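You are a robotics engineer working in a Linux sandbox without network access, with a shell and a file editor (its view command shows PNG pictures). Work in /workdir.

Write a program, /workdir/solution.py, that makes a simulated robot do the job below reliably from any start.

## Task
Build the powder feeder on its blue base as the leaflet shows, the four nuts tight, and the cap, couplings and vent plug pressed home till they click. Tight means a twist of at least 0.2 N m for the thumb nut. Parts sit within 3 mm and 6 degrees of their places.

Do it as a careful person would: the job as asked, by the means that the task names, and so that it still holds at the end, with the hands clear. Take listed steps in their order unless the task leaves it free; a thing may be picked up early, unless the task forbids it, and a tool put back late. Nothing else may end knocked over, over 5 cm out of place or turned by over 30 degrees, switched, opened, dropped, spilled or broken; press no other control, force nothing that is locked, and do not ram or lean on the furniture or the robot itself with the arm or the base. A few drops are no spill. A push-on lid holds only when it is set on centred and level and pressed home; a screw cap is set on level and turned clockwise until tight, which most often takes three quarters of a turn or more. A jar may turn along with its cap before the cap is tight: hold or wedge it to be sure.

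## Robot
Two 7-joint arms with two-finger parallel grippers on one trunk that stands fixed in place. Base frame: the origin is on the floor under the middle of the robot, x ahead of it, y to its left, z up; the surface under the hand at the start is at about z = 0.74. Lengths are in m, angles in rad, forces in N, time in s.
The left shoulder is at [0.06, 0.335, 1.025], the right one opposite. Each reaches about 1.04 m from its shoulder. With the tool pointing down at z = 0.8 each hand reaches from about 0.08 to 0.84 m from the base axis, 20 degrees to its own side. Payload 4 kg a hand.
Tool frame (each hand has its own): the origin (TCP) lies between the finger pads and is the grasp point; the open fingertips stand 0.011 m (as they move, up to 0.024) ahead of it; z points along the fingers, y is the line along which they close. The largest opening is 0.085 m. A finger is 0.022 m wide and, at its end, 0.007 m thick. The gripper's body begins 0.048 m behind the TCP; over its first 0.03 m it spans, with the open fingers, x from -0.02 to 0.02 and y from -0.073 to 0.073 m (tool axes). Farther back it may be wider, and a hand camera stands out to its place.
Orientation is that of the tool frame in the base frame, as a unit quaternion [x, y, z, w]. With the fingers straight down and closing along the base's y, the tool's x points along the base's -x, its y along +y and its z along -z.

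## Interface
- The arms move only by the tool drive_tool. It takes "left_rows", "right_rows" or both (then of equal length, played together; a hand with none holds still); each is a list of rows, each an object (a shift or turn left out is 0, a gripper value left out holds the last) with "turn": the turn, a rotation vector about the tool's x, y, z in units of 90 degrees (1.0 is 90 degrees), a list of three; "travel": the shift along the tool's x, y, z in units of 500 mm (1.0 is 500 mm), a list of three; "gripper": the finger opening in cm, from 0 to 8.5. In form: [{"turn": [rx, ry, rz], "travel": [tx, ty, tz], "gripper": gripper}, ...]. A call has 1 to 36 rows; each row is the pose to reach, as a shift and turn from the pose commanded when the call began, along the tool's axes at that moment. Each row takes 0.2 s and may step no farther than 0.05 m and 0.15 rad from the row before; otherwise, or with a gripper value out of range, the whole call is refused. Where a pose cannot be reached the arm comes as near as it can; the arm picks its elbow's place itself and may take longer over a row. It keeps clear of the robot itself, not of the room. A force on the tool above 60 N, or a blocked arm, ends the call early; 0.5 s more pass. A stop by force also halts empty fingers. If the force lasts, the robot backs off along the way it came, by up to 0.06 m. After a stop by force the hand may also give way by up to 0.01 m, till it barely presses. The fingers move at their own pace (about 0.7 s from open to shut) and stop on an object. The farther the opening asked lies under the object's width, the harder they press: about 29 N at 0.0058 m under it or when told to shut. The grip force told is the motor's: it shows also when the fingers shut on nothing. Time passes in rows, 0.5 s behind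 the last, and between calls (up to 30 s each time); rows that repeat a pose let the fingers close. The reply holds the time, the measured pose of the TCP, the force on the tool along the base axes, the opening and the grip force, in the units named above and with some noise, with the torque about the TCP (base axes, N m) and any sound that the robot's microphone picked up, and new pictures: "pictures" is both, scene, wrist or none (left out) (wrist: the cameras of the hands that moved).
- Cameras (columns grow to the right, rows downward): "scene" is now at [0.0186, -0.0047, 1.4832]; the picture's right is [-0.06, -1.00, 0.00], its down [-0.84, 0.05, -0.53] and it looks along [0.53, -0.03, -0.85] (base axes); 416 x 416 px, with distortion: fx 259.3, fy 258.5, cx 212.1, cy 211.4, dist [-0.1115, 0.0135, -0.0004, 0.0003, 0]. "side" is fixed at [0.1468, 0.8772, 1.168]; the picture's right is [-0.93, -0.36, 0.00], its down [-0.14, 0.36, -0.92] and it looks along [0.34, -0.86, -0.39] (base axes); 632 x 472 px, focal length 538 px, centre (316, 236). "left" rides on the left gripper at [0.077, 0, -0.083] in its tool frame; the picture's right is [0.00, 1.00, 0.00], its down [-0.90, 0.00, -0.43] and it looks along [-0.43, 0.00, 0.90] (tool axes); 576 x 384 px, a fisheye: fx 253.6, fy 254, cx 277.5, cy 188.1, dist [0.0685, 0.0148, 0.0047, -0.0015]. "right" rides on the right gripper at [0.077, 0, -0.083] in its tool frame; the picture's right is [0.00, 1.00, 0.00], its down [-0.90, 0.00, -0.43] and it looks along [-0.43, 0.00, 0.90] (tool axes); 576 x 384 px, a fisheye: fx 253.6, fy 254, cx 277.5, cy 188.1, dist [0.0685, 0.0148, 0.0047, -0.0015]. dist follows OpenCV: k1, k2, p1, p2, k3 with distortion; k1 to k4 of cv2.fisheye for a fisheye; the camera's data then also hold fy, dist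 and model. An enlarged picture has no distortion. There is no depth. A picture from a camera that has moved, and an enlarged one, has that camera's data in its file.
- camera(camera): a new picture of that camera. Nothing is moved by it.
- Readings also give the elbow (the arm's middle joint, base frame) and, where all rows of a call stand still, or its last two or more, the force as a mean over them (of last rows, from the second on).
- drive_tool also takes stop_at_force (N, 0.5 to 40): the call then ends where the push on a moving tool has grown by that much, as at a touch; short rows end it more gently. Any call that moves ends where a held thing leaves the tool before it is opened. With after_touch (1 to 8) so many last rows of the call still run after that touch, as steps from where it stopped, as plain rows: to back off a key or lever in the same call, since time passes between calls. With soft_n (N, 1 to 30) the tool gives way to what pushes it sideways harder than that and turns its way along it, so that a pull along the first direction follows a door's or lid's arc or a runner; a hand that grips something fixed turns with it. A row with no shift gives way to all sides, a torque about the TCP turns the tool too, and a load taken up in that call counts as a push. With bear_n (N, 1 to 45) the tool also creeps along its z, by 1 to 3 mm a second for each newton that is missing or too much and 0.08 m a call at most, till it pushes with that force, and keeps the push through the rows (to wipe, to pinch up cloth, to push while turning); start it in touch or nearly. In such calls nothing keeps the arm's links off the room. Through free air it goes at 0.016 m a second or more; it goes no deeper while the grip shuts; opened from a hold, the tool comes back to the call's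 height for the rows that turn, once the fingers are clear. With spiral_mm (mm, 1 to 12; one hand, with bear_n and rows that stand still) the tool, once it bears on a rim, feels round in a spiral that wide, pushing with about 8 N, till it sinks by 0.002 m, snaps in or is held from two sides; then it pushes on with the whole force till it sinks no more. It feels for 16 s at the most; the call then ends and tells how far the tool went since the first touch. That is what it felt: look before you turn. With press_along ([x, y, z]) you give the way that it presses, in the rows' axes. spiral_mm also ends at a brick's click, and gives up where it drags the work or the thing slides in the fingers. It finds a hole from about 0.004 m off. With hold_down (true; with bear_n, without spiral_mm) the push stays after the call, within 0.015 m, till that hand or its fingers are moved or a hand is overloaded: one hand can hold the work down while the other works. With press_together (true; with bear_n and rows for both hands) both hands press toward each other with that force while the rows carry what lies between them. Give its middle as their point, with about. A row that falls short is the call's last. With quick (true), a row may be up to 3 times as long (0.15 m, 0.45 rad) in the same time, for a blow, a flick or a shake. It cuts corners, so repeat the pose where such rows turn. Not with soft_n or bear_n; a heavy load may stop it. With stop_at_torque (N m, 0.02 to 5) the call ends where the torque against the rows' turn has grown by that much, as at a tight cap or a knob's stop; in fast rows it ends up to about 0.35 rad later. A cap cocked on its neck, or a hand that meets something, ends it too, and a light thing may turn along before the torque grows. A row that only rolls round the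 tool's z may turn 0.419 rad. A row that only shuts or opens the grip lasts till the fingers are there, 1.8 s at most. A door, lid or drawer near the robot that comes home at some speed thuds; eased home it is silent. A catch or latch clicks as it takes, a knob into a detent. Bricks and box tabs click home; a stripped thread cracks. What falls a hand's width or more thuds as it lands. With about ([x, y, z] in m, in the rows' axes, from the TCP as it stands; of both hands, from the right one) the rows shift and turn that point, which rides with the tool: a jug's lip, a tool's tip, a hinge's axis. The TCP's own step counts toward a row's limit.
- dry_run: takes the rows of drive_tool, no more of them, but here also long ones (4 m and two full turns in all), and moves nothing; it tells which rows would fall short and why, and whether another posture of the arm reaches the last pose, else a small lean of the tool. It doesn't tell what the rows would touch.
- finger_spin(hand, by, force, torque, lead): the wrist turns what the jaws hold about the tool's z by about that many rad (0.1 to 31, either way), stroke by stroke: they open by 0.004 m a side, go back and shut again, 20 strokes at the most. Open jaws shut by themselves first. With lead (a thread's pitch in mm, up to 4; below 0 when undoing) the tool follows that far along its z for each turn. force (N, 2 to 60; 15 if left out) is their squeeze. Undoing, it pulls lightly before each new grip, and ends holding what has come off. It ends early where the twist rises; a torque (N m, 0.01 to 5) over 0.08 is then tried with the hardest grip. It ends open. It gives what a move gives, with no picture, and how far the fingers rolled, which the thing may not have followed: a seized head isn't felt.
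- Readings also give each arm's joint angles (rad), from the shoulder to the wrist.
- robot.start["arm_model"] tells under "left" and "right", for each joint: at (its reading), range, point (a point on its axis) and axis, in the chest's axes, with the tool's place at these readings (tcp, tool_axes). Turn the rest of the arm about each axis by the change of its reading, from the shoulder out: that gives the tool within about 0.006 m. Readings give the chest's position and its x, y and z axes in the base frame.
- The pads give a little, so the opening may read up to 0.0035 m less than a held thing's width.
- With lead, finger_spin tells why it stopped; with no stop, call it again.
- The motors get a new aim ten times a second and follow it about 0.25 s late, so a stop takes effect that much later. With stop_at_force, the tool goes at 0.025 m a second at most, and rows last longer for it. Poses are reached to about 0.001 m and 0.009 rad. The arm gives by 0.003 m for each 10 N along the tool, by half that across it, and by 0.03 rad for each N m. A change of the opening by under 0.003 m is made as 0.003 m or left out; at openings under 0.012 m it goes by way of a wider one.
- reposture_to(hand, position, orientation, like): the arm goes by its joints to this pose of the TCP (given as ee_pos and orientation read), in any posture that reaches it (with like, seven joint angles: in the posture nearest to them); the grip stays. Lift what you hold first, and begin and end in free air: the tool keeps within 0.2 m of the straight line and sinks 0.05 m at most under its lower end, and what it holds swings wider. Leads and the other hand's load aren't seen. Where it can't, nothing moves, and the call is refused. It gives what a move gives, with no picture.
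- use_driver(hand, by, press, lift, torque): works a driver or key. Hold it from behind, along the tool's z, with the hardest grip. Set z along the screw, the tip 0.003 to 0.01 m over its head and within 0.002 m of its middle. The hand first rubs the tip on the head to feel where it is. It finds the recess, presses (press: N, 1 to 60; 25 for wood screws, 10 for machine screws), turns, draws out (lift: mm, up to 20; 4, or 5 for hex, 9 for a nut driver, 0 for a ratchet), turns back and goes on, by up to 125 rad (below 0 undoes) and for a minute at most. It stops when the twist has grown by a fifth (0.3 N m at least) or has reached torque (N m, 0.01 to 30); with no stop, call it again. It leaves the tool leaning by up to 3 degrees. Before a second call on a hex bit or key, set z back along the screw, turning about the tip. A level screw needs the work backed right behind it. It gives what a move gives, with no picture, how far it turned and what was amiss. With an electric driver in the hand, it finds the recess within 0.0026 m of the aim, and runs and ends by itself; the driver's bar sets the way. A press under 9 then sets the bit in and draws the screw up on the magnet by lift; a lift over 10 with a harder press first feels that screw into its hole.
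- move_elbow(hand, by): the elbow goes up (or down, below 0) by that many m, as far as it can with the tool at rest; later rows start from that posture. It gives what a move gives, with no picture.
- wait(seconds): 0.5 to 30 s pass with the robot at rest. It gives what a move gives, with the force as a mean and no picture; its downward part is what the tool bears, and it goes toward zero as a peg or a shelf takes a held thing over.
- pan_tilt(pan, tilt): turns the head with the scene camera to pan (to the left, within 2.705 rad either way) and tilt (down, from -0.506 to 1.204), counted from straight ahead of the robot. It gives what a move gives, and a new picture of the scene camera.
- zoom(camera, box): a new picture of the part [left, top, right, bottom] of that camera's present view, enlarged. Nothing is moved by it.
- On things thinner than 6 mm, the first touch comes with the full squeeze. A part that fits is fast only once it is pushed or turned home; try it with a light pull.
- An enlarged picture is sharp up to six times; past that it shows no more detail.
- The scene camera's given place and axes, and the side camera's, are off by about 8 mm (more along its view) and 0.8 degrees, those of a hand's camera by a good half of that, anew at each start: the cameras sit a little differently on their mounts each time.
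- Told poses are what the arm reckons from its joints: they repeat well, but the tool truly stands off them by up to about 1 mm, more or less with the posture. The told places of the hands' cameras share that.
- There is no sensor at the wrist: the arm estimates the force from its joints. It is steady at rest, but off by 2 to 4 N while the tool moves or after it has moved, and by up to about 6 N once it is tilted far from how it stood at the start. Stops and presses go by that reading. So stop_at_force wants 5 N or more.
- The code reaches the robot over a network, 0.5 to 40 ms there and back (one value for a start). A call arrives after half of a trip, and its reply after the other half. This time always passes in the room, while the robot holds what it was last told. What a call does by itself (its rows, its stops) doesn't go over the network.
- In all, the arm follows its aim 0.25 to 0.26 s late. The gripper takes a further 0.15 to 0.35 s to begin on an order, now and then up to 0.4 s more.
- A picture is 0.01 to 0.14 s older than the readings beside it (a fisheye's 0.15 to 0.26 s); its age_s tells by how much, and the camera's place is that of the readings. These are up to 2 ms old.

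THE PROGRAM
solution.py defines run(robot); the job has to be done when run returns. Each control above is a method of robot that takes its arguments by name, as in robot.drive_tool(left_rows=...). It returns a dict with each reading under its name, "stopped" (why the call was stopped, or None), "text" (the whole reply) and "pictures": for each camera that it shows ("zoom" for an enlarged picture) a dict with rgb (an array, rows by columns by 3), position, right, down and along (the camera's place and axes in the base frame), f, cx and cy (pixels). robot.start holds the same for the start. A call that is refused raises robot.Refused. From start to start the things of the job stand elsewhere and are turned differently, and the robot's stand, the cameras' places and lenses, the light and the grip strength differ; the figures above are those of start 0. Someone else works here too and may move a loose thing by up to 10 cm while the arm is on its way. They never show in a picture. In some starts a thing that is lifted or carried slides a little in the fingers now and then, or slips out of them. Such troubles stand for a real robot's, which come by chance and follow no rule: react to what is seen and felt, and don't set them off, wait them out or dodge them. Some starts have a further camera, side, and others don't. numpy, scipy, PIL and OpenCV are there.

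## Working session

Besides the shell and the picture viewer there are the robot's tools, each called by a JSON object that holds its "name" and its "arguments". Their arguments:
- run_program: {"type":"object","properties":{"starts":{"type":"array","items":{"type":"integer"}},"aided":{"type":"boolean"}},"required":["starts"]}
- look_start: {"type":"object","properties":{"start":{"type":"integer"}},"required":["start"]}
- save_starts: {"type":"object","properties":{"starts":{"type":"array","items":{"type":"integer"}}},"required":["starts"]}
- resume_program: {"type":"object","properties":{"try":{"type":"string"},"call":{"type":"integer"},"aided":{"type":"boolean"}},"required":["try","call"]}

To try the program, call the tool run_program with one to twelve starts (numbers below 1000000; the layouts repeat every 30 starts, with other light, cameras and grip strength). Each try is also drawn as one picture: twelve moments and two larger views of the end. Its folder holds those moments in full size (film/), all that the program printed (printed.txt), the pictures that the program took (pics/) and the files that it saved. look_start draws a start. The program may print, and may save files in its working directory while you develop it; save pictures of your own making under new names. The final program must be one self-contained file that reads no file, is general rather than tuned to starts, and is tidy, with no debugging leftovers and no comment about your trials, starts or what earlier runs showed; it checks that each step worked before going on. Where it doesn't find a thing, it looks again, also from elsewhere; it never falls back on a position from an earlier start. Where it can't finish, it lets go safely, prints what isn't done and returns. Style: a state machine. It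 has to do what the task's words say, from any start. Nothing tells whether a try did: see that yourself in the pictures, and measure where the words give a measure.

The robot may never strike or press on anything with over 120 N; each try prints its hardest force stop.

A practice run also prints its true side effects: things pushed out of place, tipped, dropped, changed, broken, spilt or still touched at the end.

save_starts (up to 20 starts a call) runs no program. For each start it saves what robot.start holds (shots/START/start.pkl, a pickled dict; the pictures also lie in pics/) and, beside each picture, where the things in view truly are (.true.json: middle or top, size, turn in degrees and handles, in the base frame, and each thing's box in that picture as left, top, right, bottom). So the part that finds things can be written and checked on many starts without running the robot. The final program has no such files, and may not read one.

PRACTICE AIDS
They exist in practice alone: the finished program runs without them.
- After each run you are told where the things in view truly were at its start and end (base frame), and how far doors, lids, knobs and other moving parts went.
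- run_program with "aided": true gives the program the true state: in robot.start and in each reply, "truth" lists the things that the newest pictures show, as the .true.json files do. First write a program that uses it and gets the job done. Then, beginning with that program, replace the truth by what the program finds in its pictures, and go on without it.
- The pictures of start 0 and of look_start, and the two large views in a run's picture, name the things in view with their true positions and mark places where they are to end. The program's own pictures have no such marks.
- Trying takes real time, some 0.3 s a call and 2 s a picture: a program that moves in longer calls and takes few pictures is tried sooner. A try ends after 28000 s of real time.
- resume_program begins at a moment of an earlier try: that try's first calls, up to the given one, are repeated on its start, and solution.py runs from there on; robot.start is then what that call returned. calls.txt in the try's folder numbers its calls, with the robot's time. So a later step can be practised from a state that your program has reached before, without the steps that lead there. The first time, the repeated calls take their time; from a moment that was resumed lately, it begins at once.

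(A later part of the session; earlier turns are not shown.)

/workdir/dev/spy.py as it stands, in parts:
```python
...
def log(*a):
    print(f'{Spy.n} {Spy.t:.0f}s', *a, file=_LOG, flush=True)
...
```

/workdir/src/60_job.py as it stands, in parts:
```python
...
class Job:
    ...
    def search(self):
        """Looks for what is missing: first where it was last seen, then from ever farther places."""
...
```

{"name": "run_program", "arguments": {"starts": [60,61,62,63,64,65,66,67,68,69,70,71], "aided": true}}

```text
start 60: the program ran to its end; ended at 1973 s after 1430 calls; force stops 0; side effects: none; picture: runs/023_start60/film.png
truly, at the start (base frame, m): feeder drive base middle [0.418, -0.099, 0.793], turned 4.0 degrees; glide ring middle [0.378, 0.251, 0.745], turned 87.0 degrees; metering disc middle [0.336, 0.384, 0.749], turned -155.0 degrees; chamber ring middle [0.514, 0.247, 0.766], turned 96.0 degrees; chamber cover middle [0.484, 0.071, 0.756], turned -84.0 degrees; white spreader shoe middle [0.549, -0.036, 0.767], turned 12.0 degrees; black suction shoe middle [0.638, -0.089, 0.767], turned 132.0 degrees; hopper funnel middle [0.579, -0.536, 0.768], turned 176.0 degrees; stirrer cone middle [0.603, 0.004, 0.776], turned -147.0 degrees; sight tube middle [0.547, 0.363, 0.768], turned -105.0 degrees; powder sieve middle [0.457, -0.507, 0.75], turned -44.0 degrees; hopper lid middle [0.711, -0.313, 0.75], turned 27.0 degrees; red hub cap middle [0.31, 0.04, 0.747], turned -86.0 degrees; thumb nut middle [0.47, -0.305, 0.747], turned -135.0 degrees; thumb nut middle [0.307, -0.241, 0.747], turned 141.0 degrees; thumb nut middle [0.289, -0.161, 0.747], turned -4.0 degrees
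truly, at the end (base frame, m): feeder drive base middle [0.418, -0.099, 0.793], turned 4.0 degrees; glide ring middle [0.4, -0.101, 0.78], turned -3.0 degrees; metering disc middle [0.401, -0.101, 0.794], turned -175.0 degrees; chamber ring middle [0.4, -0.101, 0.796], turned 70.0 degrees; chamber cover middle [0.4, -0.101, 0.838], turned 4.0 degrees; white spreader shoe middle [0.364, -0.107, 0.819], turned 3.0 degrees; black suction shoe middle [0.436, -0.103, 0.819], turned -177.0 degrees; hopper funnel middle [0.399, -0.071, 0.863], turned -137.0 degrees; stirrer cone middle [0.399, -0.071, 0.878], turned 57.0 degrees; sight tube middle [0.399, -0.072, 0.909], turned -142.0 degrees; powder sieve middle [0.399, -0.072, 0.937], turned 5.0 degrees; hopper lid middle [0.4, -0.072, 0.949], turned 61.0 degrees; red hub cap middle [0.4, -0.1, 0.812], turned -96.0 degrees; thumb nut middle [0.45, -0.043, 0.847], turned -100.0 degrees; thumb nut middle [0.303, -0.067, 0.747], turned 36.0 degrees; thumb nut middle [0.302, -0.142, 0.747], turned 0.0 degrees
Setback in align: the glide ring slipped out of the fingers
Setback in align: the disc slipped out of the fingers
Setback in align: the cover slipped out of the fingers
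Setback in align: the nut slipped out of the fingers
Setback in pick: the nut has moved
Setback in inspect: the nut is not where it was
Setback in align: the nut slipped out of the fingers
Setback in pick: the nut has moved
Setback in pick: the nut has moved
Setback in pick: the nut has moved
Setback in pick: the nut has moved
Setback in pick: the nut has moved
Setback in pick: the nut has moved
Setback in pick: the nut has moved
Setback in pick: the nut has moved
Setback in pick: the nut has moved
GAVE UP nut
Setback in pick: the yellow coupling slipped out of the fingers
Setback in align: the green coupling slipped out of the fingers
Setback in align: the vent plug slipped out of the fingers
Setback in search: not found: vent plug
Setback in pick: the fingers did not close on the vent plug
Setback in inspect: the vent plug is not where it was
Setback in align: the funnel slipped out of the fingers
Setback in pick: the stirrer slipped out of the fingers
Setback in align: the stirrer slipped out of the fingers
Setback in insert: the stirrer stays 10 mm above its seat
Setback in insert: the stirrer stays 10 mm above its seat
The feeder is built.

start 61: the program ran to its end; ended at 966 s after 774 calls; force stops 0; side effects: none; picture: runs/023_start61/film.png
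truly, at the start (base frame, m): feeder drive base middle [0.595, 0.018, 0.793], turned -90.0 degrees; glide ring middle [0.603, 0.367, 0.745], turned -93.0 degrees; metering disc middle [0.448, 0.375, 0.749], turned 72.0 degrees; chamber ring middle [0.664, 0.237, 0.766], turned 83.0 degrees; chamber cover middle [0.467, 0.225, 0.756], turned -92.0 degrees; white spreader shoe middle [0.498, -0.354, 0.767], turned -150.0 degrees; black suction shoe middle [0.413, -0.235, 0.767], turned -164.0 degrees; hopper funnel middle [0.726, -0.002, 0.768], turned 11.0 degrees; stirrer cone middle [0.475, -0.019, 0.776], turned 80.0 degrees; sight tube middle [0.679, 0.394, 0.768], turned 46.0 degrees; powder sieve middle [0.852, -0.252, 0.75], turned 51.0 degrees; hopper lid middle [0.495, -0.273, 0.75], turned 168.0 degrees; red hub cap middle [0.485, -0.184, 0.747], turned -43.0 degrees; thumb nut middle [0.504, -0.116, 0.747], turned 130.0 degrees; thumb nut middle [0.46, 0.057, 0.747], turned 74.0 degrees; thumb nut middle [0.391, -0.132, 0.747], turned -120.0 degrees
truly, at the end (base frame, m): feeder drive base middle [0.595, 0.018, 0.793], turned -90.0 degrees; glide ring middle [0.595, 0.035, 0.78], turned 31.0 degrees; metering disc middle [0.596, 0.036, 0.794], turned -1.0 degrees; chamber ring middle [0.524, 0.125, 0.802], turned 44.0 degrees; chamber cover middle [0.467, 0.225, 0.756], turned -92.0 degrees; white spreader shoe middle [0.498, -0.354, 0.767], turned -150.0 degrees; black suction shoe middle [0.413, -0.235, 0.767], turned -164.0 degrees; hopper funnel middle [0.726, -0.002, 0.768], turned 11.0 degrees; stirrer cone middle [0.475, -0.019, 0.776], turned 80.0 degrees; sight tube middle [0.679, 0.394, 0.768], turned 46.0 degrees; powder sieve middle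 [0.852, -0.252, 0.75], turned 51.0 degrees; hopper lid middle [0.495, -0.273, 0.75], turned 168.0 degrees; red hub cap middle [0.596, 0.036, 0.812], turned -9.0 degrees; thumb nut middle [0.504, -0.116, 0.747], turned 130.0 degrees; thumb nut middle [0.46, 0.057, 0.747], turned 74.0 degrees; thumb nut middle [0.391, -0.132, 0.747], turned -120.0 degrees
Setback in align: the glide ring slipped out of the fingers
Setback in align: the chamber ring slipped out of the fingers
Setback in search: not found: chamber ring
Setback in search: not found: chamber ring
Setback in search: not found: chamber ring
GAVE UP chamber ring
Not done: chamber ring, cover, nut, black shoe, white shoe, yellow coupling, green coupling, vent plug, funnel, stirrer, sight tube, sieve, lid

start 62: the program ran to its end; ended at 1950 s after 1347 calls; force stops 0; side effects: none; picture: runs/023_start62/film.png
truly, at the start (base frame, m): feeder drive base middle [0.535, 0.082, 0.793], turned -90.0 degrees; glide ring middle [0.493, 0.401, 0.745], turned 1.0 degrees; metering disc middle [0.642, 0.545, 0.749], turned -139.0 degrees; chamber ring middle [0.611, 0.284, 0.766], turned -118.0 degrees; chamber cover middle [0.433, 0.269, 0.756], turned 96.0 degrees; white spreader shoe middle [0.729, -0.248, 0.767], turned -45.0 degrees; black suction shoe middle [0.497, -0.079, 0.767], turned -39.0 degrees; hopper funnel middle [0.831, -0.049, 0.768], turned 54.0 degrees; stirrer cone middle [0.484, -0.192, 0.776], turned -87.0 degrees; sight tube middle [0.42, 0.558, 0.768], turned 126.0 degrees; powder sieve middle [0.37, -0.202, 0.75], turned 8.0 degrees; hopper lid middle [0.401, -0.096, 0.75], turned 34.0 degrees; red hub cap middle [0.669, 0.111, 0.747], turned 146.0 degrees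; thumb nut middle [0.42, 0.13, 0.747], turned -104.0 degrees; thumb nut middle [0.378, 0.079, 0.747], turned 171.0 degrees; thumb nut middle [0.499, -0.361, 0.747], turned 116.0 degrees
truly, at the end (base frame, m): feeder drive base middle [0.535, 0.082, 0.793], turned -90.0 degrees; glide ring middle [0.535, 0.1, 0.78], turned 16.0 degrees; metering disc middle [0.536, 0.1, 0.794], turned -180.0 degrees; chamber ring middle [0.535, 0.1, 0.796], turned -118.0 degrees; chamber cover middle [0.536, 0.101, 0.838], turned -90.0 degrees; white spreader shoe middle [0.532, 0.137, 0.819], turned -90.0 degrees; black suction shoe middle [0.532, 0.064, 0.819], turned -90.0 degrees; hopper funnel middle [0.566, 0.101, 0.863], turned 131.0 degrees; stirrer cone middle [0.566, 0.101, 0.878], turned -163.0 degrees; sight tube middle [0.566, 0.101, 0.909], turned -71.0 degrees; powder sieve middle [0.567, 0.101, 0.937], turned 51.0 degrees; hopper lid middle [0.567, 0.101, 0.949], turned -107.0 degrees; red hub cap middle [0.535, 0.1, 0.812], turned 145.0 degrees; thumb nut middle [0.481, 0.046, 0.847], turned 152.0 degrees; thumb nut middle [0.481, 0.154, 0.847], turned 157.0 degrees; thumb nut middle [0.589, 0.154, 0.847], turned -118.0 degrees
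Setback in align: the chamber ring slipped out of the fingers
Setback in align: the nut slipped out of the fingers
Setback in pick: the nut slipped out of the fingers
Setback in align: the black shoe slipped out of the fingers
Setback in align: the white shoe slipped out of the fingers
Setback in align: the yellow coupling slipped out of the fingers
Setback in align: the green coupling slipped out of the fingers
Setback in align: the sight tube slipped out of the fingers
Setback in search: not found: sight tube
Setback in align: the sieve slipped out of the fingers
Setback in align: the lid slipped out of the fingers
The feeder is built.

start 63: the program ran to its end; ended at 3983 s after 2873 calls; force stops 0; side effects: feeder vent on the floor; feeder funnel was dropped, not set down; feeder cover was dropped, not set down; feeder nut1 was dropped, not set down; feeder chamber was dropped, not set down; picture: runs/023_start63/film.png
truly, at the start (base frame, m): feeder drive base middle [0.575, -0.072, 0.793], turned -90.0 degrees; glide ring middle [0.687, 0.388, 0.745], turned 40.0 degrees; metering disc middle [0.454, 0.299, 0.749], turned 32.0 degrees; chamber ring middle [0.66, 0.191, 0.766], turned -100.0 degrees; chamber cover middle [0.493, 0.129, 0.756], turned -84.0 degrees; white spreader shoe middle [0.797, -0.095, 0.767], turned 115.0 degrees; black suction shoe middle [0.582, -0.31, 0.767], turned -40.0 degrees; hopper funnel middle [0.42, -0.042, 0.768], turned 174.0 degrees; stirrer cone middle [0.505, -0.285, 0.776], turned 66.0 degrees; sight tube middle [0.71, -0.005, 0.768], turned -2.0 degrees; powder sieve middle [0.436, -0.384, 0.75], turned -119.0 degrees; hopper lid middle [0.552, -0.375, 0.75], turned -91.0 degrees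; red hub cap middle [0.381, -0.144, 0.747], turned 138.0 degrees; thumb nut middle [0.525, -0.219, 0.747], turned 87.0 degrees; thumb nut middle [0.747, -0.114, 0.747], turned 172.0 degrees; thumb nut middle [0.514, -0.472, 0.747], turned 5.0 degrees
truly, at the end (base frame, m): feeder drive base middle [0.575, -0.072, 0.793], turned -90.0 degrees; glide ring middle [0.576, -0.054, 0.78], turned -33.0 degrees; metering disc middle [0.576, -0.054, 0.794], turned -92.0 degrees; chamber ring middle [0.576, -0.053, 0.796], turned 65.0 degrees; chamber cover middle [0.576, -0.054, 0.838], turned -90.0 degrees; white spreader shoe middle [0.573, -0.018, 0.819], turned 89.0 degrees; black suction shoe middle [0.572, -0.09, 0.819], turned -89.0 degrees; hopper funnel middle [0.607, -0.054, 0.863], turned -16.0 degrees; stirrer cone middle [0.607, -0.054, 0.878], turned 66.0 degrees; sight tube middle [0.608, -0.054, 0.909], turned 135.0 degrees; powder sieve middle [0.607, -0.054, 0.937], turned -74.0 degrees; hopper lid middle [0.607, -0.054, 0.949], turned -76.0 degrees; red hub cap middle [0.576, -0.054, 0.812], turned -104.0 degrees; thumb nut middle [0.522, 0.0, 0.847], turned 101.0 degrees; thumb nut middle [0.63, 0.0, 0.847], turned 140.0 degrees; thumb nut middle [0.629, -0.108, 0.847], turned 65.0 degrees
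Setback in align: the cap slipped out of the fingers
Setback in align: the chamber ring slipped out of the fingers
Setback in align: the chamber ring slipped out of the fingers
Setback in pick: the chamber ring slipped out of the fingers
Setback in align: the cover slipped out of the fingers
Setback in align: the cover slipped out of the fingers
Setback in pick: the cover slipped out of the fingers
Setback in align: the nut slipped out of the fingers
Setback in align: the vent plug slipped out of the fingers
Setback in align: the nut slipped out of the fingers
Setback in align: the white shoe slipped out of the fingers
Setback in align: the yellow coupling slipped out of the fingers
Setback in align: the green coupling slipped out of the fingers
Setback in choose: there is no grip for the part
Setback in choose: there is no grip for the part
Setback in choose: there is no grip for the part
Setback in choose: there is no grip for the part
Setback in search: not found: green coupling
Setback in choose: there is no grip for the part
Setback in search: not found: green coupling
Setback in search: not found: green coupling
GAVE UP green coupling
Setback in pick: the fingers did not close on the vent plug
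Setback in inspect: the vent plug is not where it was
Setback in search: not found: vent plug
Setback in inspect: the vent plug is not where it was
Setback in search: not found: vent plug
Setback in pick: the fingers did not close on the vent plug
Setback in choose: there is no grip for the part
Setback in choose: there is no grip for the part
Setback in search: not found: vent plug
GAVE UP vent plug
Setback in align: the funnel slipped out of the fingers
Setback in search: not found: funnel
Setback in inspect: the funnel is not where it was
Setback in search: not found: funnel
Setback in align: the sight tube slipped out of the fingers
Setback in search: not found: sight tube
Setback in align: the sieve slipped out of the fingers
Setback in inspect: the left arm does not reach its goal
Setback in inspect: the left arm does not reach its goal
Setback in align: the sieve slipped out of the fingers
Setback in pick: the sieve slipped out of the fingers
The feeder is built.

start 64: the program ran to its end; ended at 1105 s after 933 calls; force stops 0; side effects: none; picture: runs/023_start64/film.png
truly, at the start (base frame, m): feeder drive base middle [0.559, 0.129, 0.793], turned 101.0 degrees; glide ring middle [0.588, 0.518, 0.745], turned 113.0 degrees; metering disc middle [0.464, 0.558, 0.749], turned -26.0 degrees; chamber ring middle [0.678, 0.348, 0.766], turned -58.0 degrees; chamber cover middle [0.47, 0.341, 0.756], turned 121.0 degrees; white spreader shoe middle [0.538, -0.081, 0.767], turned -71.0 degrees; black suction shoe middle [0.578, -0.046, 0.753], turned 10.0 degrees; hopper funnel middle [0.735, -0.015, 0.768], turned 107.0 degrees; stirrer cone middle [0.413, 0.046, 0.776], turned -152.0 degrees; sight tube middle [0.722, 0.505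, 0.768], turned 67.0 degrees; powder sieve middle [0.74, 0.082, 0.75], turned 148.0 degrees; hopper lid middle [0.486, -0.176, 0.75], turned -26.0 degrees; red hub cap middle [0.733, 0.234, 0.747], turned 71.0 degrees; thumb nut middle [0.557, -0.279, 0.747], turned 130.0 degrees; thumb nut middle [0.495, -0.292, 0.747], turned -66.0 degrees; thumb nut middle [0.436, 0.1, 0.747], turned 142.0 degrees
truly, at the end (base frame, m): feeder drive base middle [0.559, 0.129, 0.793], turned 101.0 degrees; glide ring middle [0.562, 0.111, 0.78], turned 50.0 degrees; metering disc middle [0.562, 0.111, 0.794], turned -78.0 degrees; chamber ring middle [0.562, 0.11, 0.796], turned -107.0 degrees; chamber cover middle [0.517, 0.264, 0.772], turned 116.0 degrees; white spreader shoe middle [0.538, -0.081, 0.767], turned -71.0 degrees; black suction shoe middle [0.578, -0.046, 0.753], turned 10.0 degrees; hopper funnel middle [0.735, -0.015, 0.768], turned 107.0 degrees; stirrer cone middle [0.413, 0.046, 0.776], turned -152.0 degrees; sight tube middle [0.722, 0.505, 0.768], turned 67.0 degrees; powder sieve middle [0.74, 0.082, 0.75], turned 148.0 degrees; hopper lid middle [0.486, -0.176, 0.75], turned -26.0 degrees; red hub cap middle [0.562, 0.111, 0.812], turned 2.0 degrees; thumb nut middle [0.557, -0.279, 0.747], turned 130.0 degrees; thumb nut middle [0.495, -0.292, 0.747], turned -66.0 degrees; thumb nut middle [0.436, 0.1, 0.747], turned 142.0 degrees
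Setback in align: the cap slipped out of the fingers
Setback in align: the cover slipped out of the fingers
Setback in search: not found: cover
Setback in inspect: the cover is not where it was
Setback in search: not found: cover
Setback in search: not found: cover
Setback in search: not found: cover
GAVE UP cover
Not done: cover, nut, black shoe, white shoe, yellow coupling, green coupling, vent plug, funnel, stirrer, sight tube, sieve, lid

start 65: the program ran to its end; ended at 1995 s after 1668 calls; force stops 0; side effects: none; picture: runs/023_start65/film.png
truly, at the start (base frame, m): feeder drive base middle [0.61, 0.095, 0.793], turned -92.0 degrees; glide ring middle [0.656, 0.447, 0.745], turned 111.0 degrees; metering disc middle [0.491, 0.541, 0.749], turned 81.0 degrees; chamber ring middle [0.706, 0.303, 0.766], turned 94.0 degrees; chamber cover middle [0.546, 0.289, 0.756], turned 177.0 degrees; white spreader shoe middle [0.738, 0.055, 0.767], turned 11.0 degrees; black suction shoe middle [0.485, -0.161, 0.767], turned -176.0 degrees; hopper funnel middle [0.785, -0.133, 0.768], turned 178.0 degrees; stirrer cone middle [0.772, 0.157, 0.776], turned -47.0 degrees; sight tube middle [0.687, 0.623, 0.768], turned 163.0 degrees; powder sieve middle [0.864, -0.277, 0.75], turned -32.0 degrees; hopper lid middle [0.625, -0.284, 0.75], turned -126.0 degrees; red hub cap middle [0.455, -0.081, 0.747], turned 58.0 degrees; thumb nut middle [0.489, 0.032, 0.747], turned 87.0 degrees; thumb nut middle [0.57, -0.083, 0.747], turned 159.0 degrees; thumb nut middle [0.491, 0.184, 0.747], turned -21.0 degrees
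truly, at the end (base frame, m): feeder drive base middle [0.611, 0.095, 0.793], turned -92.0 degrees; glide ring middle [0.611, 0.113, 0.78], turned -16.0 degrees; metering disc middle [0.526, 0.276, 0.766], turned 85.0 degrees; chamber ring middle [0.529, 0.151, 0.792], turned 114.0 degrees; chamber cover middle [0.524, 0.364, 0.756], turned 167.0 degrees; white spreader shoe middle [0.738, 0.055, 0.767], turned 11.0 degrees; black suction shoe middle [0.485, -0.161, 0.767], turned -176.0 degrees; hopper funnel middle [0.785, -0.133, 0.768], turned 178.0 degrees; stirrer cone middle [0.772, 0.157, 0.776], turned -47.0 degrees; sight tube middle [0.687, 0.623, 0.768], turned 163.0 degrees; powder sieve middle [0.864, -0.277, 0.75], turned -32.0 degrees; hopper lid middle [0.625, -0.284, 0.75], turned -126.0 degrees; red hub cap middle [0.611, 0.113, 0.812], turned 85.0 degrees; thumb nut middle [0.489, 0.032, 0.747], turned 87.0 degrees; thumb nut middle [0.57, -0.083, 0.747], turned 159.0 degrees; thumb nut middle [0.49, 0.183, 0.747], turned -21.0 degrees
Setback in pick: the glide ring has moved
Setback in inspect: the glide ring is not where it was
Setback in align: the glide ring slipped out of the fingers
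Setback in inspect: the glide ring is not where it was
Setback in align: the cover slipped out of the fingers
Setback in align: the disc slipped out of the fingers
Setback in inspect: the disc is not where it was
Setback in search: not found: disc
Setback in inspect: the disc is not where it was
Setback in search: not found: disc
Setback in search: not found: disc
Setback in search: not found: disc
GAVE UP disc
Setback in align: the chamber ring slipped out of the fingers
Setback in search: not found: chamber ring
Setback in inspect: the chamber ring is not where it was
Setback in search: not found: chamber ring
Setback in search: not found: chamber ring
Setback in search: not found: chamber ring
GAVE UP chamber ring
Not done: chamber ring, cover, nut, black shoe, white shoe, yellow coupling, green coupling, vent plug, funnel, stirrer, sight tube, sieve, lid

start 66: the program ran to its end; ended at 2049 s after 1422 calls; force stops 0; side effects: none; picture: runs/023_start66/film.png
truly, at the start (base frame, m): feeder drive base middle [0.554, -0.07, 0.793], turned -91.0 degrees; glide ring middle [0.573, 0.306, 0.745], turned -168.0 degrees; metering disc middle [0.445, 0.353, 0.749], turned -73.0 degrees; chamber ring middle [0.672, 0.149, 0.766], turned -99.0 degrees; chamber cover middle [0.452, 0.126, 0.756], turned 102.0 degrees; white spreader shoe middle [0.756, -0.229, 0.767], turned 172.0 degrees; black suction shoe middle [0.41, -0.472, 0.767], turned -20.0 degrees; hopper funnel middle [0.567, -0.211, 0.768], turned 4.0 degrees; stirrer cone middle [0.495, -0.199, 0.776], turned -49.0 degrees; sight tube middle [0.675, 0.325, 0.768], turned -117.0 degrees; powder sieve middle [0.498, -0.347, 0.75], turned -130.0 degrees; hopper lid middle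 [0.643, -0.539, 0.75], turned -42.0 degrees; red hub cap middle [0.529, -0.281, 0.747], turned -108.0 degrees; thumb nut middle [0.417, -0.162, 0.747], turned -49.0 degrees; thumb nut middle [0.556, -0.486, 0.747], turned 9.0 degrees; thumb nut middle [0.699, -0.095, 0.747], turned 62.0 degrees
truly, at the end (base frame, m): feeder drive base middle [0.554, -0.07, 0.793], turned -91.0 degrees; glide ring middle [0.554, -0.052, 0.78], turned 131.0 degrees; metering disc middle [0.554, -0.052, 0.794], turned 179.0 degrees; chamber ring middle [0.554, -0.051, 0.796], turned -146.0 degrees; chamber cover middle [0.553, -0.052, 0.838], turned -91.0 degrees; white spreader shoe middle [0.55, -0.016, 0.819], turned 90.0 degrees; black suction shoe middle [0.548, -0.088, 0.819], turned -93.0 degrees; hopper funnel middle [0.583, -0.052, 0.863], turned 59.0 degrees; stirrer cone middle [0.486, 0.234, 0.752], turned 159.0 degrees; sight tube middle [0.584, -0.052, 0.909], turned -121.0 degrees; powder sieve middle [0.584, -0.051, 0.937], turned -64.0 degrees; hopper lid middle [0.585, -0.051, 0.949], turned 17.0 degrees; red hub cap middle [0.554, -0.052, 0.812], turned -165.0 degrees; thumb nut middle [0.501, 0.003, 0.847], turned -4.0 degrees; thumb nut middle [0.609, 0.001, 0.847], turned 39.0 degrees; thumb nut middle [0.499, -0.105, 0.847], turned 75.0 degrees
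Setback in align: the cap slipped out of the fingers
Setback in align: the nut slipped out of the fingers
Setback in align: the nut slipped out of the fingers
Setback in align: the white shoe slipped out of the fingers
Setback in align: the yellow coupling slipped out of the fingers
Setback in align: the yellow coupling slipped out of the fingers
Setback in align: the green coupling slipped out of the fingers
Setback in align: the vent plug slipped out of the fingers
Setback in align: the funnel slipped out of the fingers
Setback in align: the stirrer slipped out of the fingers
Setback in pick: the stirrer slipped out of the fingers
Setback in choose: the stirrer gets no nearer to its seat
Setback in choose: the stirrer gets no nearer to its seat
Setback in choose: the stirrer gets no nearer to its seat
Setback in choose: the stirrer gets no nearer to its seat
Setback in choose: the stirrer gets no nearer to its seat
Setback in choose: the stirrer gets no nearer to its seat
Setback in choose: the stirrer gets no nearer to its seat
GAVE UP stirrer
Setback in align: the sieve slipped out of the fingers
The feeder is built.

start 67: the program ran to its end; ended at 1304 s after 867 calls; force stops 0; side effects: none; picture: runs/023_start67/film.png
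truly, at the start (base frame, m): feeder drive base middle [0.455, -0.042, 0.793], turned -1.0 degrees; glide ring middle [0.359, 0.439, 0.745], turned 150.0 degrees; metering disc middle [0.365, 0.345, 0.749], turned -90.0 degrees; chamber ring middle [0.558, 0.213, 0.766], turned -31.0 degrees; chamber cover middle [0.344, 0.213, 0.756], turned -89.0 degrees; white spreader shoe middle [0.445, -0.162, 0.767], turned -109.0 degrees; black suction shoe middle [0.449, -0.267, 0.767], turned -141.0 degrees; hopper funnel middle [0.68, -0.138, 0.768], turned -132.0 degrees; stirrer cone middle [0.586, -0.118, 0.776], turned -109.0 degrees; sight tube middle [0.536, 0.377, 0.768], turned 93.0 degrees; powder sieve middle [0.675, -0.395, 0.75], turned -32.0 degrees; hopper lid middle [0.377, -0.215, 0.75], turned -105.0 degrees; red hub cap middle [0.308, -0.3, 0.747], turned -118.0 degrees; thumb nut middle [0.376, 0.11, 0.747], turned -90.0 degrees; thumb nut middle [0.462, -0.436, 0.747], turned -23.0 degrees; thumb nut middle [0.29, -0.194, 0.747], turned 75.0 degrees
truly, at the end (base frame, m): feeder drive base middle [0.455, -0.042, 0.793], turned -1.0 degrees; glide ring middle [0.437, -0.042, 0.78], turned 121.0 degrees; metering disc middle [0.438, -0.042, 0.794], turned 178.0 degrees; chamber ring middle [0.438, -0.042, 0.796], turned -77.0 degrees; chamber cover middle [0.331, 0.035, 0.804], turned -30.0 degrees; white spreader shoe middle [0.445, -0.162, 0.767], turned -109.0 degrees; black suction shoe middle [0.449, -0.267, 0.767], turned -141.0 degrees; hopper funnel middle [0.68, -0.138, 0.768], turned -132.0 degrees; stirrer cone middle [0.586, -0.118, 0.776], turned -109.0 degrees; sight tube middle [0.536, 0.377, 0.768], turned 93.0 degrees; powder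 sieve middle [0.675, -0.395, 0.75], turned -32.0 degrees; hopper lid middle [0.377, -0.215, 0.75], turned -105.0 degrees; red hub cap middle [0.437, -0.042, 0.812], turned -122.0 degrees; thumb nut middle [0.376, 0.11, 0.747], turned -90.0 degrees; thumb nut middle [0.462, -0.436, 0.747], turned -23.0 degrees; thumb nut middle [0.29, -0.194, 0.747], turned 75.0 degrees
Setback in align: the glide ring slipped out of the fingers
Setback in align: the cap slipped out of the fingers
Setback in align: the cover slipped out of the fingers
Setback in search: not found: cover, nut
Setback in search: not found: cover, nut
Setback in search: not found: cover
GAVE UP cover
Not done: cover, nut, black shoe, white shoe, yellow coupling, green coupling, vent plug, funnel, stirrer, sight tube, sieve, lid

start 68: the program ran to its end; ended at 3908 s after 3372 calls; force stops 0; side effects: feeder powder on the floor; picture: runs/023_start68/film.png
truly, at the start (base frame, m): feeder drive base middle [0.585, -0.068, 0.793], turned -90.0 degrees; glide ring middle [0.386, 0.293, 0.745], turned -48.0 degrees; metering disc middle [0.52, 0.348, 0.749], turned 114.0 degrees; chamber ring middle [0.674, 0.138, 0.766], turned -63.0 degrees; chamber cover middle [0.476, 0.138, 0.756], turned 22.0 degrees; white spreader shoe middle [0.534, -0.26, 0.767], turned -77.0 degrees; black suction shoe middle [0.397, -0.507, 0.767], turned 21.0 degrees; hopper funnel middle [0.727, -0.069, 0.768], turned -38.0 degrees; stirrer cone middle [0.403, -0.339, 0.776], turned -3.0 degrees; sight tube middle [0.637, 0.331, 0.768], turned -11.0 degrees; powder sieve middle [0.683, -0.513, 0.75], turned 29.0 degrees; hopper lid middle [0.811, -0.339, 0.75], turned 4.0 degrees; red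 hub cap middle [0.424, -0.244, 0.747], turned 127.0 degrees; thumb nut middle [0.452, 0.013, 0.747], turned -132.0 degrees; thumb nut middle [0.424, -0.179, 0.747], turned 152.0 degrees; thumb nut middle [0.42, -0.123, 0.747], turned 56.0 degrees
truly, at the end (base frame, m): feeder drive base middle [0.585, -0.068, 0.793], turned -90.0 degrees; glide ring middle [0.585, -0.05, 0.78], turned -108.0 degrees; metering disc middle [0.586, -0.05, 0.794], turned 90.0 degrees; chamber ring middle [0.585, -0.05, 0.796], turned -108.0 degrees; chamber cover middle [0.585, -0.05, 0.838], turned -90.0 degrees; white spreader shoe middle [0.582, -0.014, 0.819], turned -91.0 degrees; black suction shoe middle [0.582, -0.086, 0.819], turned 92.0 degrees; hopper funnel middle [0.616, -0.05, 0.863], turned -38.0 degrees; stirrer cone middle [0.616, -0.05, 0.878], turned 87.0 degrees; sight tube middle [0.616, -0.05, 0.909], turned 113.0 degrees; powder sieve middle [0.616, -0.05, 0.937], turned 18.0 degrees; hopper lid middle [0.732, -0.277, 0.756], turned -13.0 degrees; red hub cap middle [0.585, -0.05, 0.812], turned 172.0 degrees; thumb nut middle [0.531, -0.104, 0.847], turned -114.0 degrees; thumb nut middle [0.639, -0.104, 0.847], turned 91.0 degrees; thumb nut middle [0.531, 0.004, 0.847], turned 71.0 degrees
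Setback in align: the nut slipped out of the fingers
Setback in align: the yellow coupling slipped out of the fingers
Setback in align: the nut slipped out of the fingers
Setback in search: not found: yellow coupling
Setback in pick: the yellow coupling has moved
Setback in pick: the yellow coupling has moved
Setback in inspect: the yellow coupling is not where it was
Setback in search: not found: yellow coupling
Setback in search: not found: yellow coupling
Setback in inspect: the yellow coupling is not where it was
Setback in search: not found: yellow coupling
Setback in search: not found: yellow coupling
Setback in search: not found: yellow coupling
GAVE UP yellow coupling
Setback in align: the green coupling slipped out of the fingers
Setback in search: not found: green coupling
Setback in search: not found: green coupling
Setback in search: not found: green coupling
GAVE UP green coupling
Setback in align: the vent plug slipped out of the fingers
Setback in align: the sight tube slipped out of the fingers
Setback in align: the sight tube slipped out of the fingers
Setback in align: the sieve slipped out of the fingers
Setback in align: the lid slipped out of the fingers
Setback in search: not found: lid
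Setback in inspect: the lid is not where it was
Setback in search: not found: lid
Setback in inspect: the lid is not where it was
Setback in search: not found: lid
Setback in inspect: the lid is not where it was
Setback in search: not found: lid
Setback in inspect: the lid is not where it was
GAVE UP lid
The feeder is built.

start 69: the program ran to its end; ended at 2302 s after 1481 calls; force stops 0; side effects: feeder stirrer on the floor; picture: runs/023_start69/film.png
truly, at the start (base frame, m): feeder drive base middle [0.384, 0.112, 0.793], turned 94.0 degrees; glide ring middle [0.538, 0.43, 0.745], turned 81.0 degrees; metering disc middle [0.314, 0.535, 0.749], turned -137.0 degrees; chamber ring middle [0.496, 0.311, 0.766], turned 170.0 degrees; chamber cover middle [0.299, 0.303, 0.756], turned -81.0 degrees; white spreader shoe middle [0.726, -0.149, 0.767], turned 65.0 degrees; black suction shoe middle [0.485, -0.334, 0.767], turned -120.0 degrees; hopper funnel middle [0.545, 0.138, 0.768], turned -18.0 degrees; stirrer cone middle [0.419, -0.053, 0.776], turned 93.0 degrees; sight tube middle [0.435, 0.487, 0.768], turned -11.0 degrees; powder sieve middle [0.353, -0.25, 0.75], turned -114.0 degrees; hopper lid middle [0.644, -0.326, 0.75], turned 66.0 degrees; red hub cap middle [0.304, -0.038, 0.747], turned -83.0 degrees; thumb nut middle [0.306, -0.144, 0.747], turned -50.0 degrees; thumb nut middle [0.322, -0.349, 0.747], turned -9.0 degrees; thumb nut middle [0.251, 0.025, 0.747], turned -51.0 degrees
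truly, at the end (base frame, m): feeder drive base middle [0.384, 0.112, 0.793], turned 94.0 degrees; glide ring middle [0.385, 0.095, 0.78], turned -6.0 degrees; metering disc middle [0.385, 0.094, 0.794], turned 94.0 degrees; chamber ring middle [0.386, 0.094, 0.796], turned 145.0 degrees; chamber cover middle [0.385, 0.095, 0.838], turned 93.0 degrees; white spreader shoe middle [0.391, 0.059, 0.819], turned 93.0 degrees; black suction shoe middle [0.387, 0.131, 0.819], turned -88.0 degrees; hopper funnel middle [0.356, 0.093, 0.863], turned 1.0 degrees; stirrer cone middle [0.295, -0.044, 0.012], turned 114.0 degrees; sight tube middle [0.357, 0.093, 0.909], turned -68.0 degrees; powder sieve middle [0.357, 0.093, 0.937], turned -81.0 degrees; hopper lid middle [0.358, 0.093, 0.949], turned 114.0 degrees; red hub cap middle [0.385, 0.094, 0.812], turned -81.0 degrees; thumb nut middle [0.328, 0.145, 0.847], turned -32.0 degrees; thumb nut middle [0.435, 0.152, 0.847], turned -19.0 degrees; thumb nut middle [0.337, 0.035, 0.849], turned 8.0 degrees
Setback in align: the nut slipped out of the fingers
Setback in search: not found: nut
Setback in inspect: the nut is not where it was
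Setback in search: not found: nut
Setback in pick: the nut has moved
Setback in align: the yellow coupling slipped out of the fingers
Setback in align: the stirrer slipped out of the fingers
Setback in search: not found: stirrer
Setback in pick: the stirrer has moved
Setback in pick: the stirrer has moved
Setback in pick: the stirrer has moved
Setback in pick: the stirrer has moved
Setback in pick: the stirrer has moved
Setback in pick: the stirrer has moved
Setback in pick: the stirrer has moved
GAVE UP stirrer
The feeder is built.

start 70: the program ran to its end; ended at 1416 s after 1145 calls; force stops 0; side effects: none; picture: runs/023_start70/film.png
truly, at the start (base frame, m): feeder drive base middle [0.611, 0.042, 0.793], turned -92.0 degrees; glide ring middle [0.578, 0.445, 0.745], turned -105.0 degrees; metering disc middle [0.459, 0.413, 0.749], turned 71.0 degrees; chamber ring middle [0.695, 0.273, 0.766], turned -83.0 degrees; chamber cover middle [0.457, 0.255, 0.756], turned -107.0 degrees; white spreader shoe middle [0.77, 0.111, 0.767], turned 69.0 degrees; black suction shoe middle [0.474, -0.25, 0.767], turned -75.0 degrees; hopper funnel middle [0.783, -0.064, 0.768], turned 113.0 degrees; stirrer cone middle [0.419, -0.205, 0.776], turned -24.0 degrees; sight tube middle [0.694, 0.446, 0.768], turned -109.0 degrees; powder sieve middle [0.567, -0.207, 0.75], turned -168.0 degrees; hopper lid middle [0.824, -0.29, 0.75], turned -143.0 degrees; red hub cap middle [0.402, 0.05, 0.747], turned 44.0 degrees; thumb nut middle [0.452, -0.366, 0.747], turned -83.0 degrees; thumb nut middle [0.528, -0.082, 0.747], turned -18.0 degrees; thumb nut middle [0.505, -0.167, 0.747], turned -178.0 degrees
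truly, at the end (base frame, m): feeder drive base middle [0.611, 0.042, 0.793], turned -92.0 degrees; glide ring middle [0.612, 0.06, 0.78], turned -111.0 degrees; metering disc middle [0.612, 0.06, 0.794], turned -90.0 degrees; chamber ring middle [0.611, 0.061, 0.796], turned -66.0 degrees; chamber cover middle [0.527, 0.205, 0.772], turned -103.0 degrees; white spreader shoe middle [0.77, 0.111, 0.767], turned 69.0 degrees; black suction shoe middle [0.474, -0.25, 0.767], turned -75.0 degrees; hopper funnel middle [0.783, -0.064, 0.768], turned 113.0 degrees; stirrer cone middle [0.419, -0.205, 0.776], turned -24.0 degrees; sight tube middle [0.694, 0.446, 0.768], turned -109.0 degrees; powder sieve middle [0.567, -0.207, 0.75], turned -168.0 degrees; hopper lid middle [0.824, -0.29, 0.75], turned -143.0 degrees; red hub cap middle [0.611, 0.06, 0.812], turned 14.0 degrees; thumb nut middle [0.452, -0.366, 0.747], turned -83.0 degrees; thumb nut middle [0.528, -0.082, 0.747], turned -18.0 degrees; thumb nut middle [0.505, -0.167, 0.747], turned -178.0 degrees
Setback in align: the glide ring slipped out of the fingers
Setback in align: the disc slipped out of the fingers
Setback in insert: the disc stays 16 mm above its seat
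Setback in insert: the disc stays 18 mm above its seat
Setback in pick: the fingers did not close on the cap
Setback in inspect: the cap is not where it was
Setback in align: the chamber ring slipped out of the fingers
Setback in align: the cover slipped out of the fingers
Setback in align: the cover slipped out of the fingers
Setback in search: not found: cover
Setback in inspect: the cover is not where it was
Setback in search: not found: cover
Setback in search: not found: cover
Setback in search: not found: cover
GAVE UP cover
Not done: cover, nut, black shoe, white shoe, yellow coupling, green coupling, vent plug, funnel, stirrer, sight tube, sieve, lid

start 71: the program ran to its end; ended at 1853 s after 1262 calls; force stops 0; side effects: none; picture: runs/023_start71/film.png
truly, at the start (base frame, m): feeder drive base middle [0.484, -0.057, 0.793], turned 101.0 degrees; glide ring middle [0.52, 0.344, 0.745], turned -74.0 degrees; metering disc middle [0.293, 0.259, 0.749], turned 32.0 degrees; chamber ring middle [0.544, 0.19, 0.766], turned -80.0 degrees; chamber cover middle [0.293, 0.073, 0.756], turned -92.0 degrees; white spreader shoe middle [0.628, -0.334, 0.767], turned -77.0 degrees; black suction shoe middle [0.544, -0.476, 0.767], turned -117.0 degrees; hopper funnel middle [0.31, -0.483, 0.768], turned -179.0 degrees; stirrer cone middle [0.262, -0.12, 0.776], turned 133.0 degrees; sight tube middle [0.364, 0.402, 0.768], turned -51.0 degrees; powder sieve middle [0.631, -0.196, 0.75], turned 167.0 degrees; hopper lid middle [0.715, -0.357, 0.75], turned 53.0 degrees; red hub cap middle [0.603, 0.077, 0.747], turned -89.0 degrees; thumb nut middle [0.303, -0.385, 0.747], turned -13.0 degrees; thumb nut middle [0.373, -0.33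, 0.747], turned 143.0 degrees; thumb nut middle [0.335, -0.067, 0.747], turned 118.0 degrees
truly, at the end (base frame, m): feeder drive base middle [0.484, -0.057, 0.793], turned 101.0 degrees; glide ring middle [0.434, 0.021, 0.745], turned -154.0 degrees; metering disc middle [0.488, -0.075, 0.793], turned 11.0 degrees; chamber ring middle [0.429, 0.004, 0.79], turned -112.0 degrees; chamber cover middle [0.293, 0.073, 0.756], turned -92.0 degrees; white spreader shoe middle [0.628, -0.334, 0.767], turned -77.0 degrees; black suction shoe middle [0.544, -0.476, 0.767], turned -117.0 degrees; hopper funnel middle [0.31, -0.483, 0.768], turned -179.0 degrees; stirrer cone middle [0.262, -0.12, 0.776], turned 133.0 degrees; sight tube middle [0.364, 0.402, 0.768], turned -51.0 degrees; powder sieve middle [0.631, -0.196, 0.75], turned 167.0 degrees; hopper lid middle [0.715, -0.357, 0.75], turned 53.0 degrees; red hub cap middle [0.488, -0.075, 0.812], turned -89.0 degrees; thumb nut middle [0.303, -0.385, 0.747], turned -13.0 degrees; thumb nut middle [0.373, -0.33, 0.747], turned 143.0 degrees; thumb nut middle [0.335, -0.067, 0.747], turned 118.0 degrees
Setback in align: the glide ring slipped out of the fingers
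Setback in inspect: the glide ring is not where it was
Setback in choose: there is no grip for the part
Setback in choose: there is no grip for the part
Setback in choose: there is no grip for the part
Setback in inspect: the glide ring is not where it was
Setback in inspect: the glide ring is not where it was
Setback in inspect: the glide ring is not where it was
Setback in search: not found: glide ring
GAVE UP glide ring
Setback in align: the disc slipped out of the fingers
Setback in pick: the disc slipped out of the fingers
Setback in align: the cap slipped out of the fingers
Setback in align: the chamber ring slipped out of the fingers
Setback in search: not found: chamber ring
Setback in search: not found: chamber ring
Setback in search: not found: chamber ring
GAVE UP chamber ring
Not done: chamber ring, cover, nut, black shoe, white shoe, yellow coupling, green coupling, vent plug, funnel, stirrer, sight tube, sieve, lid
```

```bash
cd /workdir
cat > dev/droptab.py <<'E'
import re,sys,glob,numpy as np
def vec(l): return np.array(l.split('[')[-1].split(']')[0].split(),float)
for d in sorted(glob.glob(f'/workdir/runs/{int(sys.argv[1]):03d}_start*'),key=lambda d:int(d.split('start')[1])):
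    L=open(d+'/log.txt').read().split('\n'); edge=None
    for i,l in enumerate(L):
        if ' table [' in l: edge=re.findall(r'\[([^]]*)\]',l)[:2]; print('==',d.split('start')[1],edge)
        if 'slipped out' in l:
            name=l.split(' the ')[1].replace(' slipped out of','')
            forced='DROP' in L[i-2]+L[i-3]+L[i-1]
            p=next(np.array(re.search(r'(?:n\d+|\}) +\[([^]]*)\] F',m).group(1).split(),float) for m in L[i::-1] if re.search(r'(?:n\d+|\}) +\[([^]]*)\] F',m))
            f=next((m for m in L[i:] if f' found {name} ' in m),None)
            s=''
            if f:
                q=vec(f); s=f"{f.split()[0]:>5s} {f.split(name)[1].split()[0]} {q.round()} {f.split(']')[1].split('yaw')[0]} moved {np.linalg.norm((q-p)[:2]):.0f}"
            print(f"  {l.split()[0]:>5s} {'F' if forced else 'n'} {name:15s} {p.round()} -> {s}")
E
python dev/droptab.py 23
```

```text
== 60 [' 252. -696.', '948. 597.']
    132 F glide ring      [393.  52. 895.] ->   139 0.70 [368. 100. 745.]  lean 0  moved 54
    188 F disc            [341. 315. 901.] ->   198 0.91 [319. 378. 750.]  lean 0  moved 66
    309 n cover           [514.  75. 943.] ->   316 0.85 [487.  72. 756.]  lean 0  moved 28
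    369 n nut             [328. -91. 937.] ->   439 0.90 [ 302. -142.  748.]  lean 0  moved 57
    428 n nut             [ 321. -113.  907.] ->   439 0.90 [ 302. -142.  748.]  lean 0  moved 35
    634 n yellow coupling [ 522. -271.  825.] ->   641 0.66 [ 523. -272.  770.]  lean 0  moved 1
    687 F green coupling  [383.  48. 880.] ->   694 0.64 [363.  10. 748.]  lean 90  moved 42
    767 F vent plug       [ 562. -331.  846.] ->   944 0.56 [ 540. -228.  772.]  lean 90  moved 105
   1037 n funnel          [ 562. -503.  964.] ->  1044 0.72 [ 568. -533.  768.]  lean 0  moved 31
   1086 n stirrer         [603.   4. 857.] ->  1094 0.73 [602.   4. 776.]  lean 0  moved 1
   1109 n stirrer         [359. -12. 982.] ->  1117 0.82 [512.   1. 751.]  lean 99  moved 153
== 61 [' 351. -645.', '1044.  648.']
     96 F glide ring      [531.  92. 927.] ->   103 0.58 [545. 171. 745.]  lean 0  moved 81
    246 F chamber ring    [519.  58. 936.] -> 
== 62 [' 303. -546.', '999. 747.']
    215 F chamber ring    [588. 280. 961.] ->   222 0.70 [604. 291. 766.]  lean 0  moved 19
    355 F nut             [449. -56. 926.] ->   379 0.85 [422. 131. 748.]  lean 0  moved 189
    372 n nut             [420. 130. 803.] ->   379 0.85 [422. 131. 748.]  lean 0  moved 2
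    451 F black shoe      [489. -56. 972.] ->   460 0.81 [472. -59. 750.]  lean 85  moved 17
    554 F white shoe      [ 665. -166.  974.] ->   561 0.74 [ 719. -213.  753.]  lean 85  moved 71
    662 F yellow coupling [536.  56. 914.] ->   676 0.73 [582.  10. 748.]  lean 90  moved 65
    774 F green coupling  [493. 203. 932.] ->   781 0.61 [608. 205. 748.]  lean 90  moved 115
    953 n sight tube      [459. 363. 940.] ->  1127 0.41 [423. 458. 765.]  lean 90  moved 101
   1178 F sieve           [466.  53. 980.] ->  1191 0.68 [426. -34. 750.]  lean 0  moved 96
   1233 F lid             [463.  61. 973.] ->  1240 0.58 [396. -48. 750.]  lean 180  moved 128
== 63 [' 351. -696.', '1044.  597.']
    177 F cap             [503. -14. 915.] ->   185 0.84 [462. -59. 747.]  lean 0  moved 61
    236 F chamber ring    [553.  26. 929.] ->   255 0.55 [592.  90. 766.]  lean 0  moved 76
    272 n chamber ring    [548.  16. 968.] ->   308 0.77 [637. 333. 766.]  lean 0  moved 329
    323 n chamber ring    [624. 281. 831.] ->   330 0.82 [637. 334. 766.]  lean 0  moved 54
    379 F cover           [546.   4. 941.] ->   387 0.90 [503.  86. 756.]  lean 0  moved 93
    405 F cover           [544.  28. 940.] ->   413 0.93 [503.  88. 756.]  lean 0  moved 73
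    430 n cover           [533.  92. 812.] ->   438 0.94 [505.  88. 756.]  lean 0  moved 29
    539 F nut             [ 466. -157.  929.] ->   580 0.91 [ 483. -154.  748.]  lean 0  moved 17
    555 F vent plug       [418.  55. 875.] ->   580 0.76 [410.  11. 749.]  lean 90  moved 45
    572 F nut             [453. -81. 910.] ->   580 0.91 [ 483. -154.  748.]  lean 0  moved 79
    681 F white shoe      [727. -81. 974.] ->   688 0.89 [797. -95. 767.]  lean 0  moved 71
    732 F yellow coupling [ 595. -478.  826.] ->   739 0.69 [ 706. -457.  748.]  lean 90  moved 113
    844 F green coupling  [612. -46. 914.] ->   865 0.82 [1022. -338.  748.]  lean 90  moved 503
   2049 F funnel          [ 584. -157.  943.] ->  2221 0.47 [ 549. -241.  768.]  lean 180  moved 90
   2503 n sight tube      [529. -94. 982.] ->  2694 0.50 [ 559. -226.  765.]  lean 90  moved 135
   2740 n sieve           [ 487. -314.  906.] ->  2747 0.55 [ 466. -239.  750.]  lean 180  moved 77
   2775 F sieve           [ 458. -222.  921.] ->  2783 0.57 [ 489. -235.  750.]  lean 0  moved 33
   2796 n sieve           [ 491. -234.  809.] ->  2803 0.52 [ 488. -236.  750.]  lean 0  moved 3
== 64 [' 351. -498.', '1044.  738.']
    159 n cap             [706. 224. 932.] ->   166 0.62 [738. 239. 747.]  lean 0  moved 36
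    244 F cover           [554. 161. 948.] ->   428 0.44 [516. 261. 756.]  lean 0  moved 107
== 65 [' 402. -498.', '1050.  741.']
    131 F glide ring      [590. 222. 893.] ->   138 0.58 [507. 219. 762.]  lean 90  moved 83
    180 n cover           [512. 354. 798.] ->   234 0.84 [524. 364. 756.]  lean 0  moved 16
    227 F disc            [540. 189. 908.] ->   240 0.55 [526. 280. 750.]  lean 0  moved 93
    959 F chamber ring    [537. 139. 876.] ->  1141 0.38 [522. 153. 766.]  lean 0  moved 21
== 66 [' 351. -693.', '1041.  597.']
    160 F cap             [506. -94. 911.] ->   167 0.71 [ 510. -161.  747.]  lean 0  moved 67
    287 n nut             [ 474. -183.  908.] ->   365 0.85 [ 496. -253.  748.]  lean 0  moved 73
    303 F nut             [440. -49. 932.] ->   365 0.85 [ 496. -253.  748.]  lean 0  moved 211
    462 F white shoe      [ 630. -138.  974.] ->   469 0.87 [ 684. -176.  767.]  lean 0  moved 66
    514 n yellow coupling [ 410. -284.  807.] ->   526 0.68 [ 433. -257.  748.]  lean 90  moved 36
    544 F yellow coupling [ 561. -382.  892.] ->   551 0.66 [ 480. -311.  748.]  lean 90  moved 108
    645 F green coupling  [ 438. -417.  857.] ->   661 0.52 [ 488. -509.  755.]  lean 0  moved 104
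    766 F vent plug       [ 641. -351.  848.] ->   773 0.68 [ 482. -272.  752.]  lean 180  moved 178
    841 n funnel          [ 522. -106.  965.] ->   848 0.76 [ 508. -152.  768.]  lean 0  moved 48
    896 n stirrer         [510. -56. 988.] ->   904 0.69 [ 505. -270.  751.]  lean 99  moved 214
    920 n stirrer         [ 538. -278.  802.] ->   927 0.78 [ 517. -274.  751.]  lean 99  moved 21
   1321 F sieve           [ 570. -140. 1020.] ->  1328 0.63 [ 547. -210.  750.]  lean 0  moved 74
== 67 [' 252. -645.', '945. 648.']
    114 F glide ring      [410. 182. 884.] ->   136 0.80 [398. 247. 755.]  lean 0  moved 66
    220 F cap             [ 369. -173.  890.] ->   230 0.82 [ 325. -260.  747.]  lean 0  moved 97
    309 F cover           [385.   0. 937.] -> 
== 68 [' 351. -696.', '1044.  597.']
    314 F nut             [ 575. -144.  928.] ->   390 0.62 [ 572. -250.  748.]  lean 0  moved 106
    367 F yellow coupling [416. -85. 874.] ->   788 0.52 [645.   4. 869.]  lean 0  moved 246
    383 F nut             [ 494. -213.  908.] ->   390 0.62 [ 572. -250.  748.]  lean 0  moved 86
   1743 F green coupling  [ 498. -185.  892.] -> 
   2279 F vent plug       [ 437. -305.  914.] ->  2289 0.80 [ 513. -286.  749.]  lean 90  moved 78
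   2391 n sight tube      [578. 107. 955.] ->  2398 0.75 [605.  86. 768.]  lean 0  moved 34
   2413 F sight tube      [554.  12. 986.] ->  2420 0.82 [585.  86. 768.]  lean 0  moved 80
   2466 F sieve           [ 604. -269.  954.] ->  2473 0.68 [ 648. -388.  774.]  lean 0  moved 126
   2515 F lid             [ 666. -219.  933.] ->  2690 0.46 [ 731. -276.  750.]  lean 0  moved 86
== 69 [' 204. -546.', '900. 747.']
    308 n nut             [397.  84. 923.] ->   552 0.48 [417. -42. 796.]  lean 90  moved 128
    905 F yellow coupling [ 460. -108.  915.] ->   913 0.73 [ 511. -235.  772.]  lean 90  moved 137
   1122 n stirrer         [315.  27. 967.] ->  1309 0.54 [338.  33. 890.]  lean 0  moved 24
== 70 [' 351. -597.', '1047.  699.']
    132 F glide ring      [562. 314. 928.] ->   139 0.62 [564. 410. 745.]  lean 0  moved 96
    185 F disc            [601. 152. 902.] ->   192 0.71 [555. 231. 750.]  lean 0  moved 92
    370 F chamber ring    [585. 128. 960.] ->   377 0.81 [626. 324. 766.]  lean 0  moved 200
    425 F cover           [528. 205. 915.] ->   432 0.83 [459. 256. 756.]  lean 0  moved 86
    449 F cover           [615. 128. 941.] ->   616 0.41 [527. 205. 756.]  lean 0  moved 118
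== 71 [' 204. -696.', '897. 597.']
    114 F glide ring      [491. 117. 886.] ->   121 0.58 [310. 145. 762.]  lean 90  moved 183
    557 n disc            [295. 256. 900.] ->   564 0.89 [294. 258. 750.]  lean 0  moved 2
    579 n disc            [296. 255. 809.] ->   586 0.89 [295. 259. 750.]  lean 0  moved 3
    633 F cap             [451.  -4. 892.] ->   651 0.74 [530.  37. 747.]  lean 0  moved 89
    698 F chamber ring    [453.  -5. 960.] -> 
```

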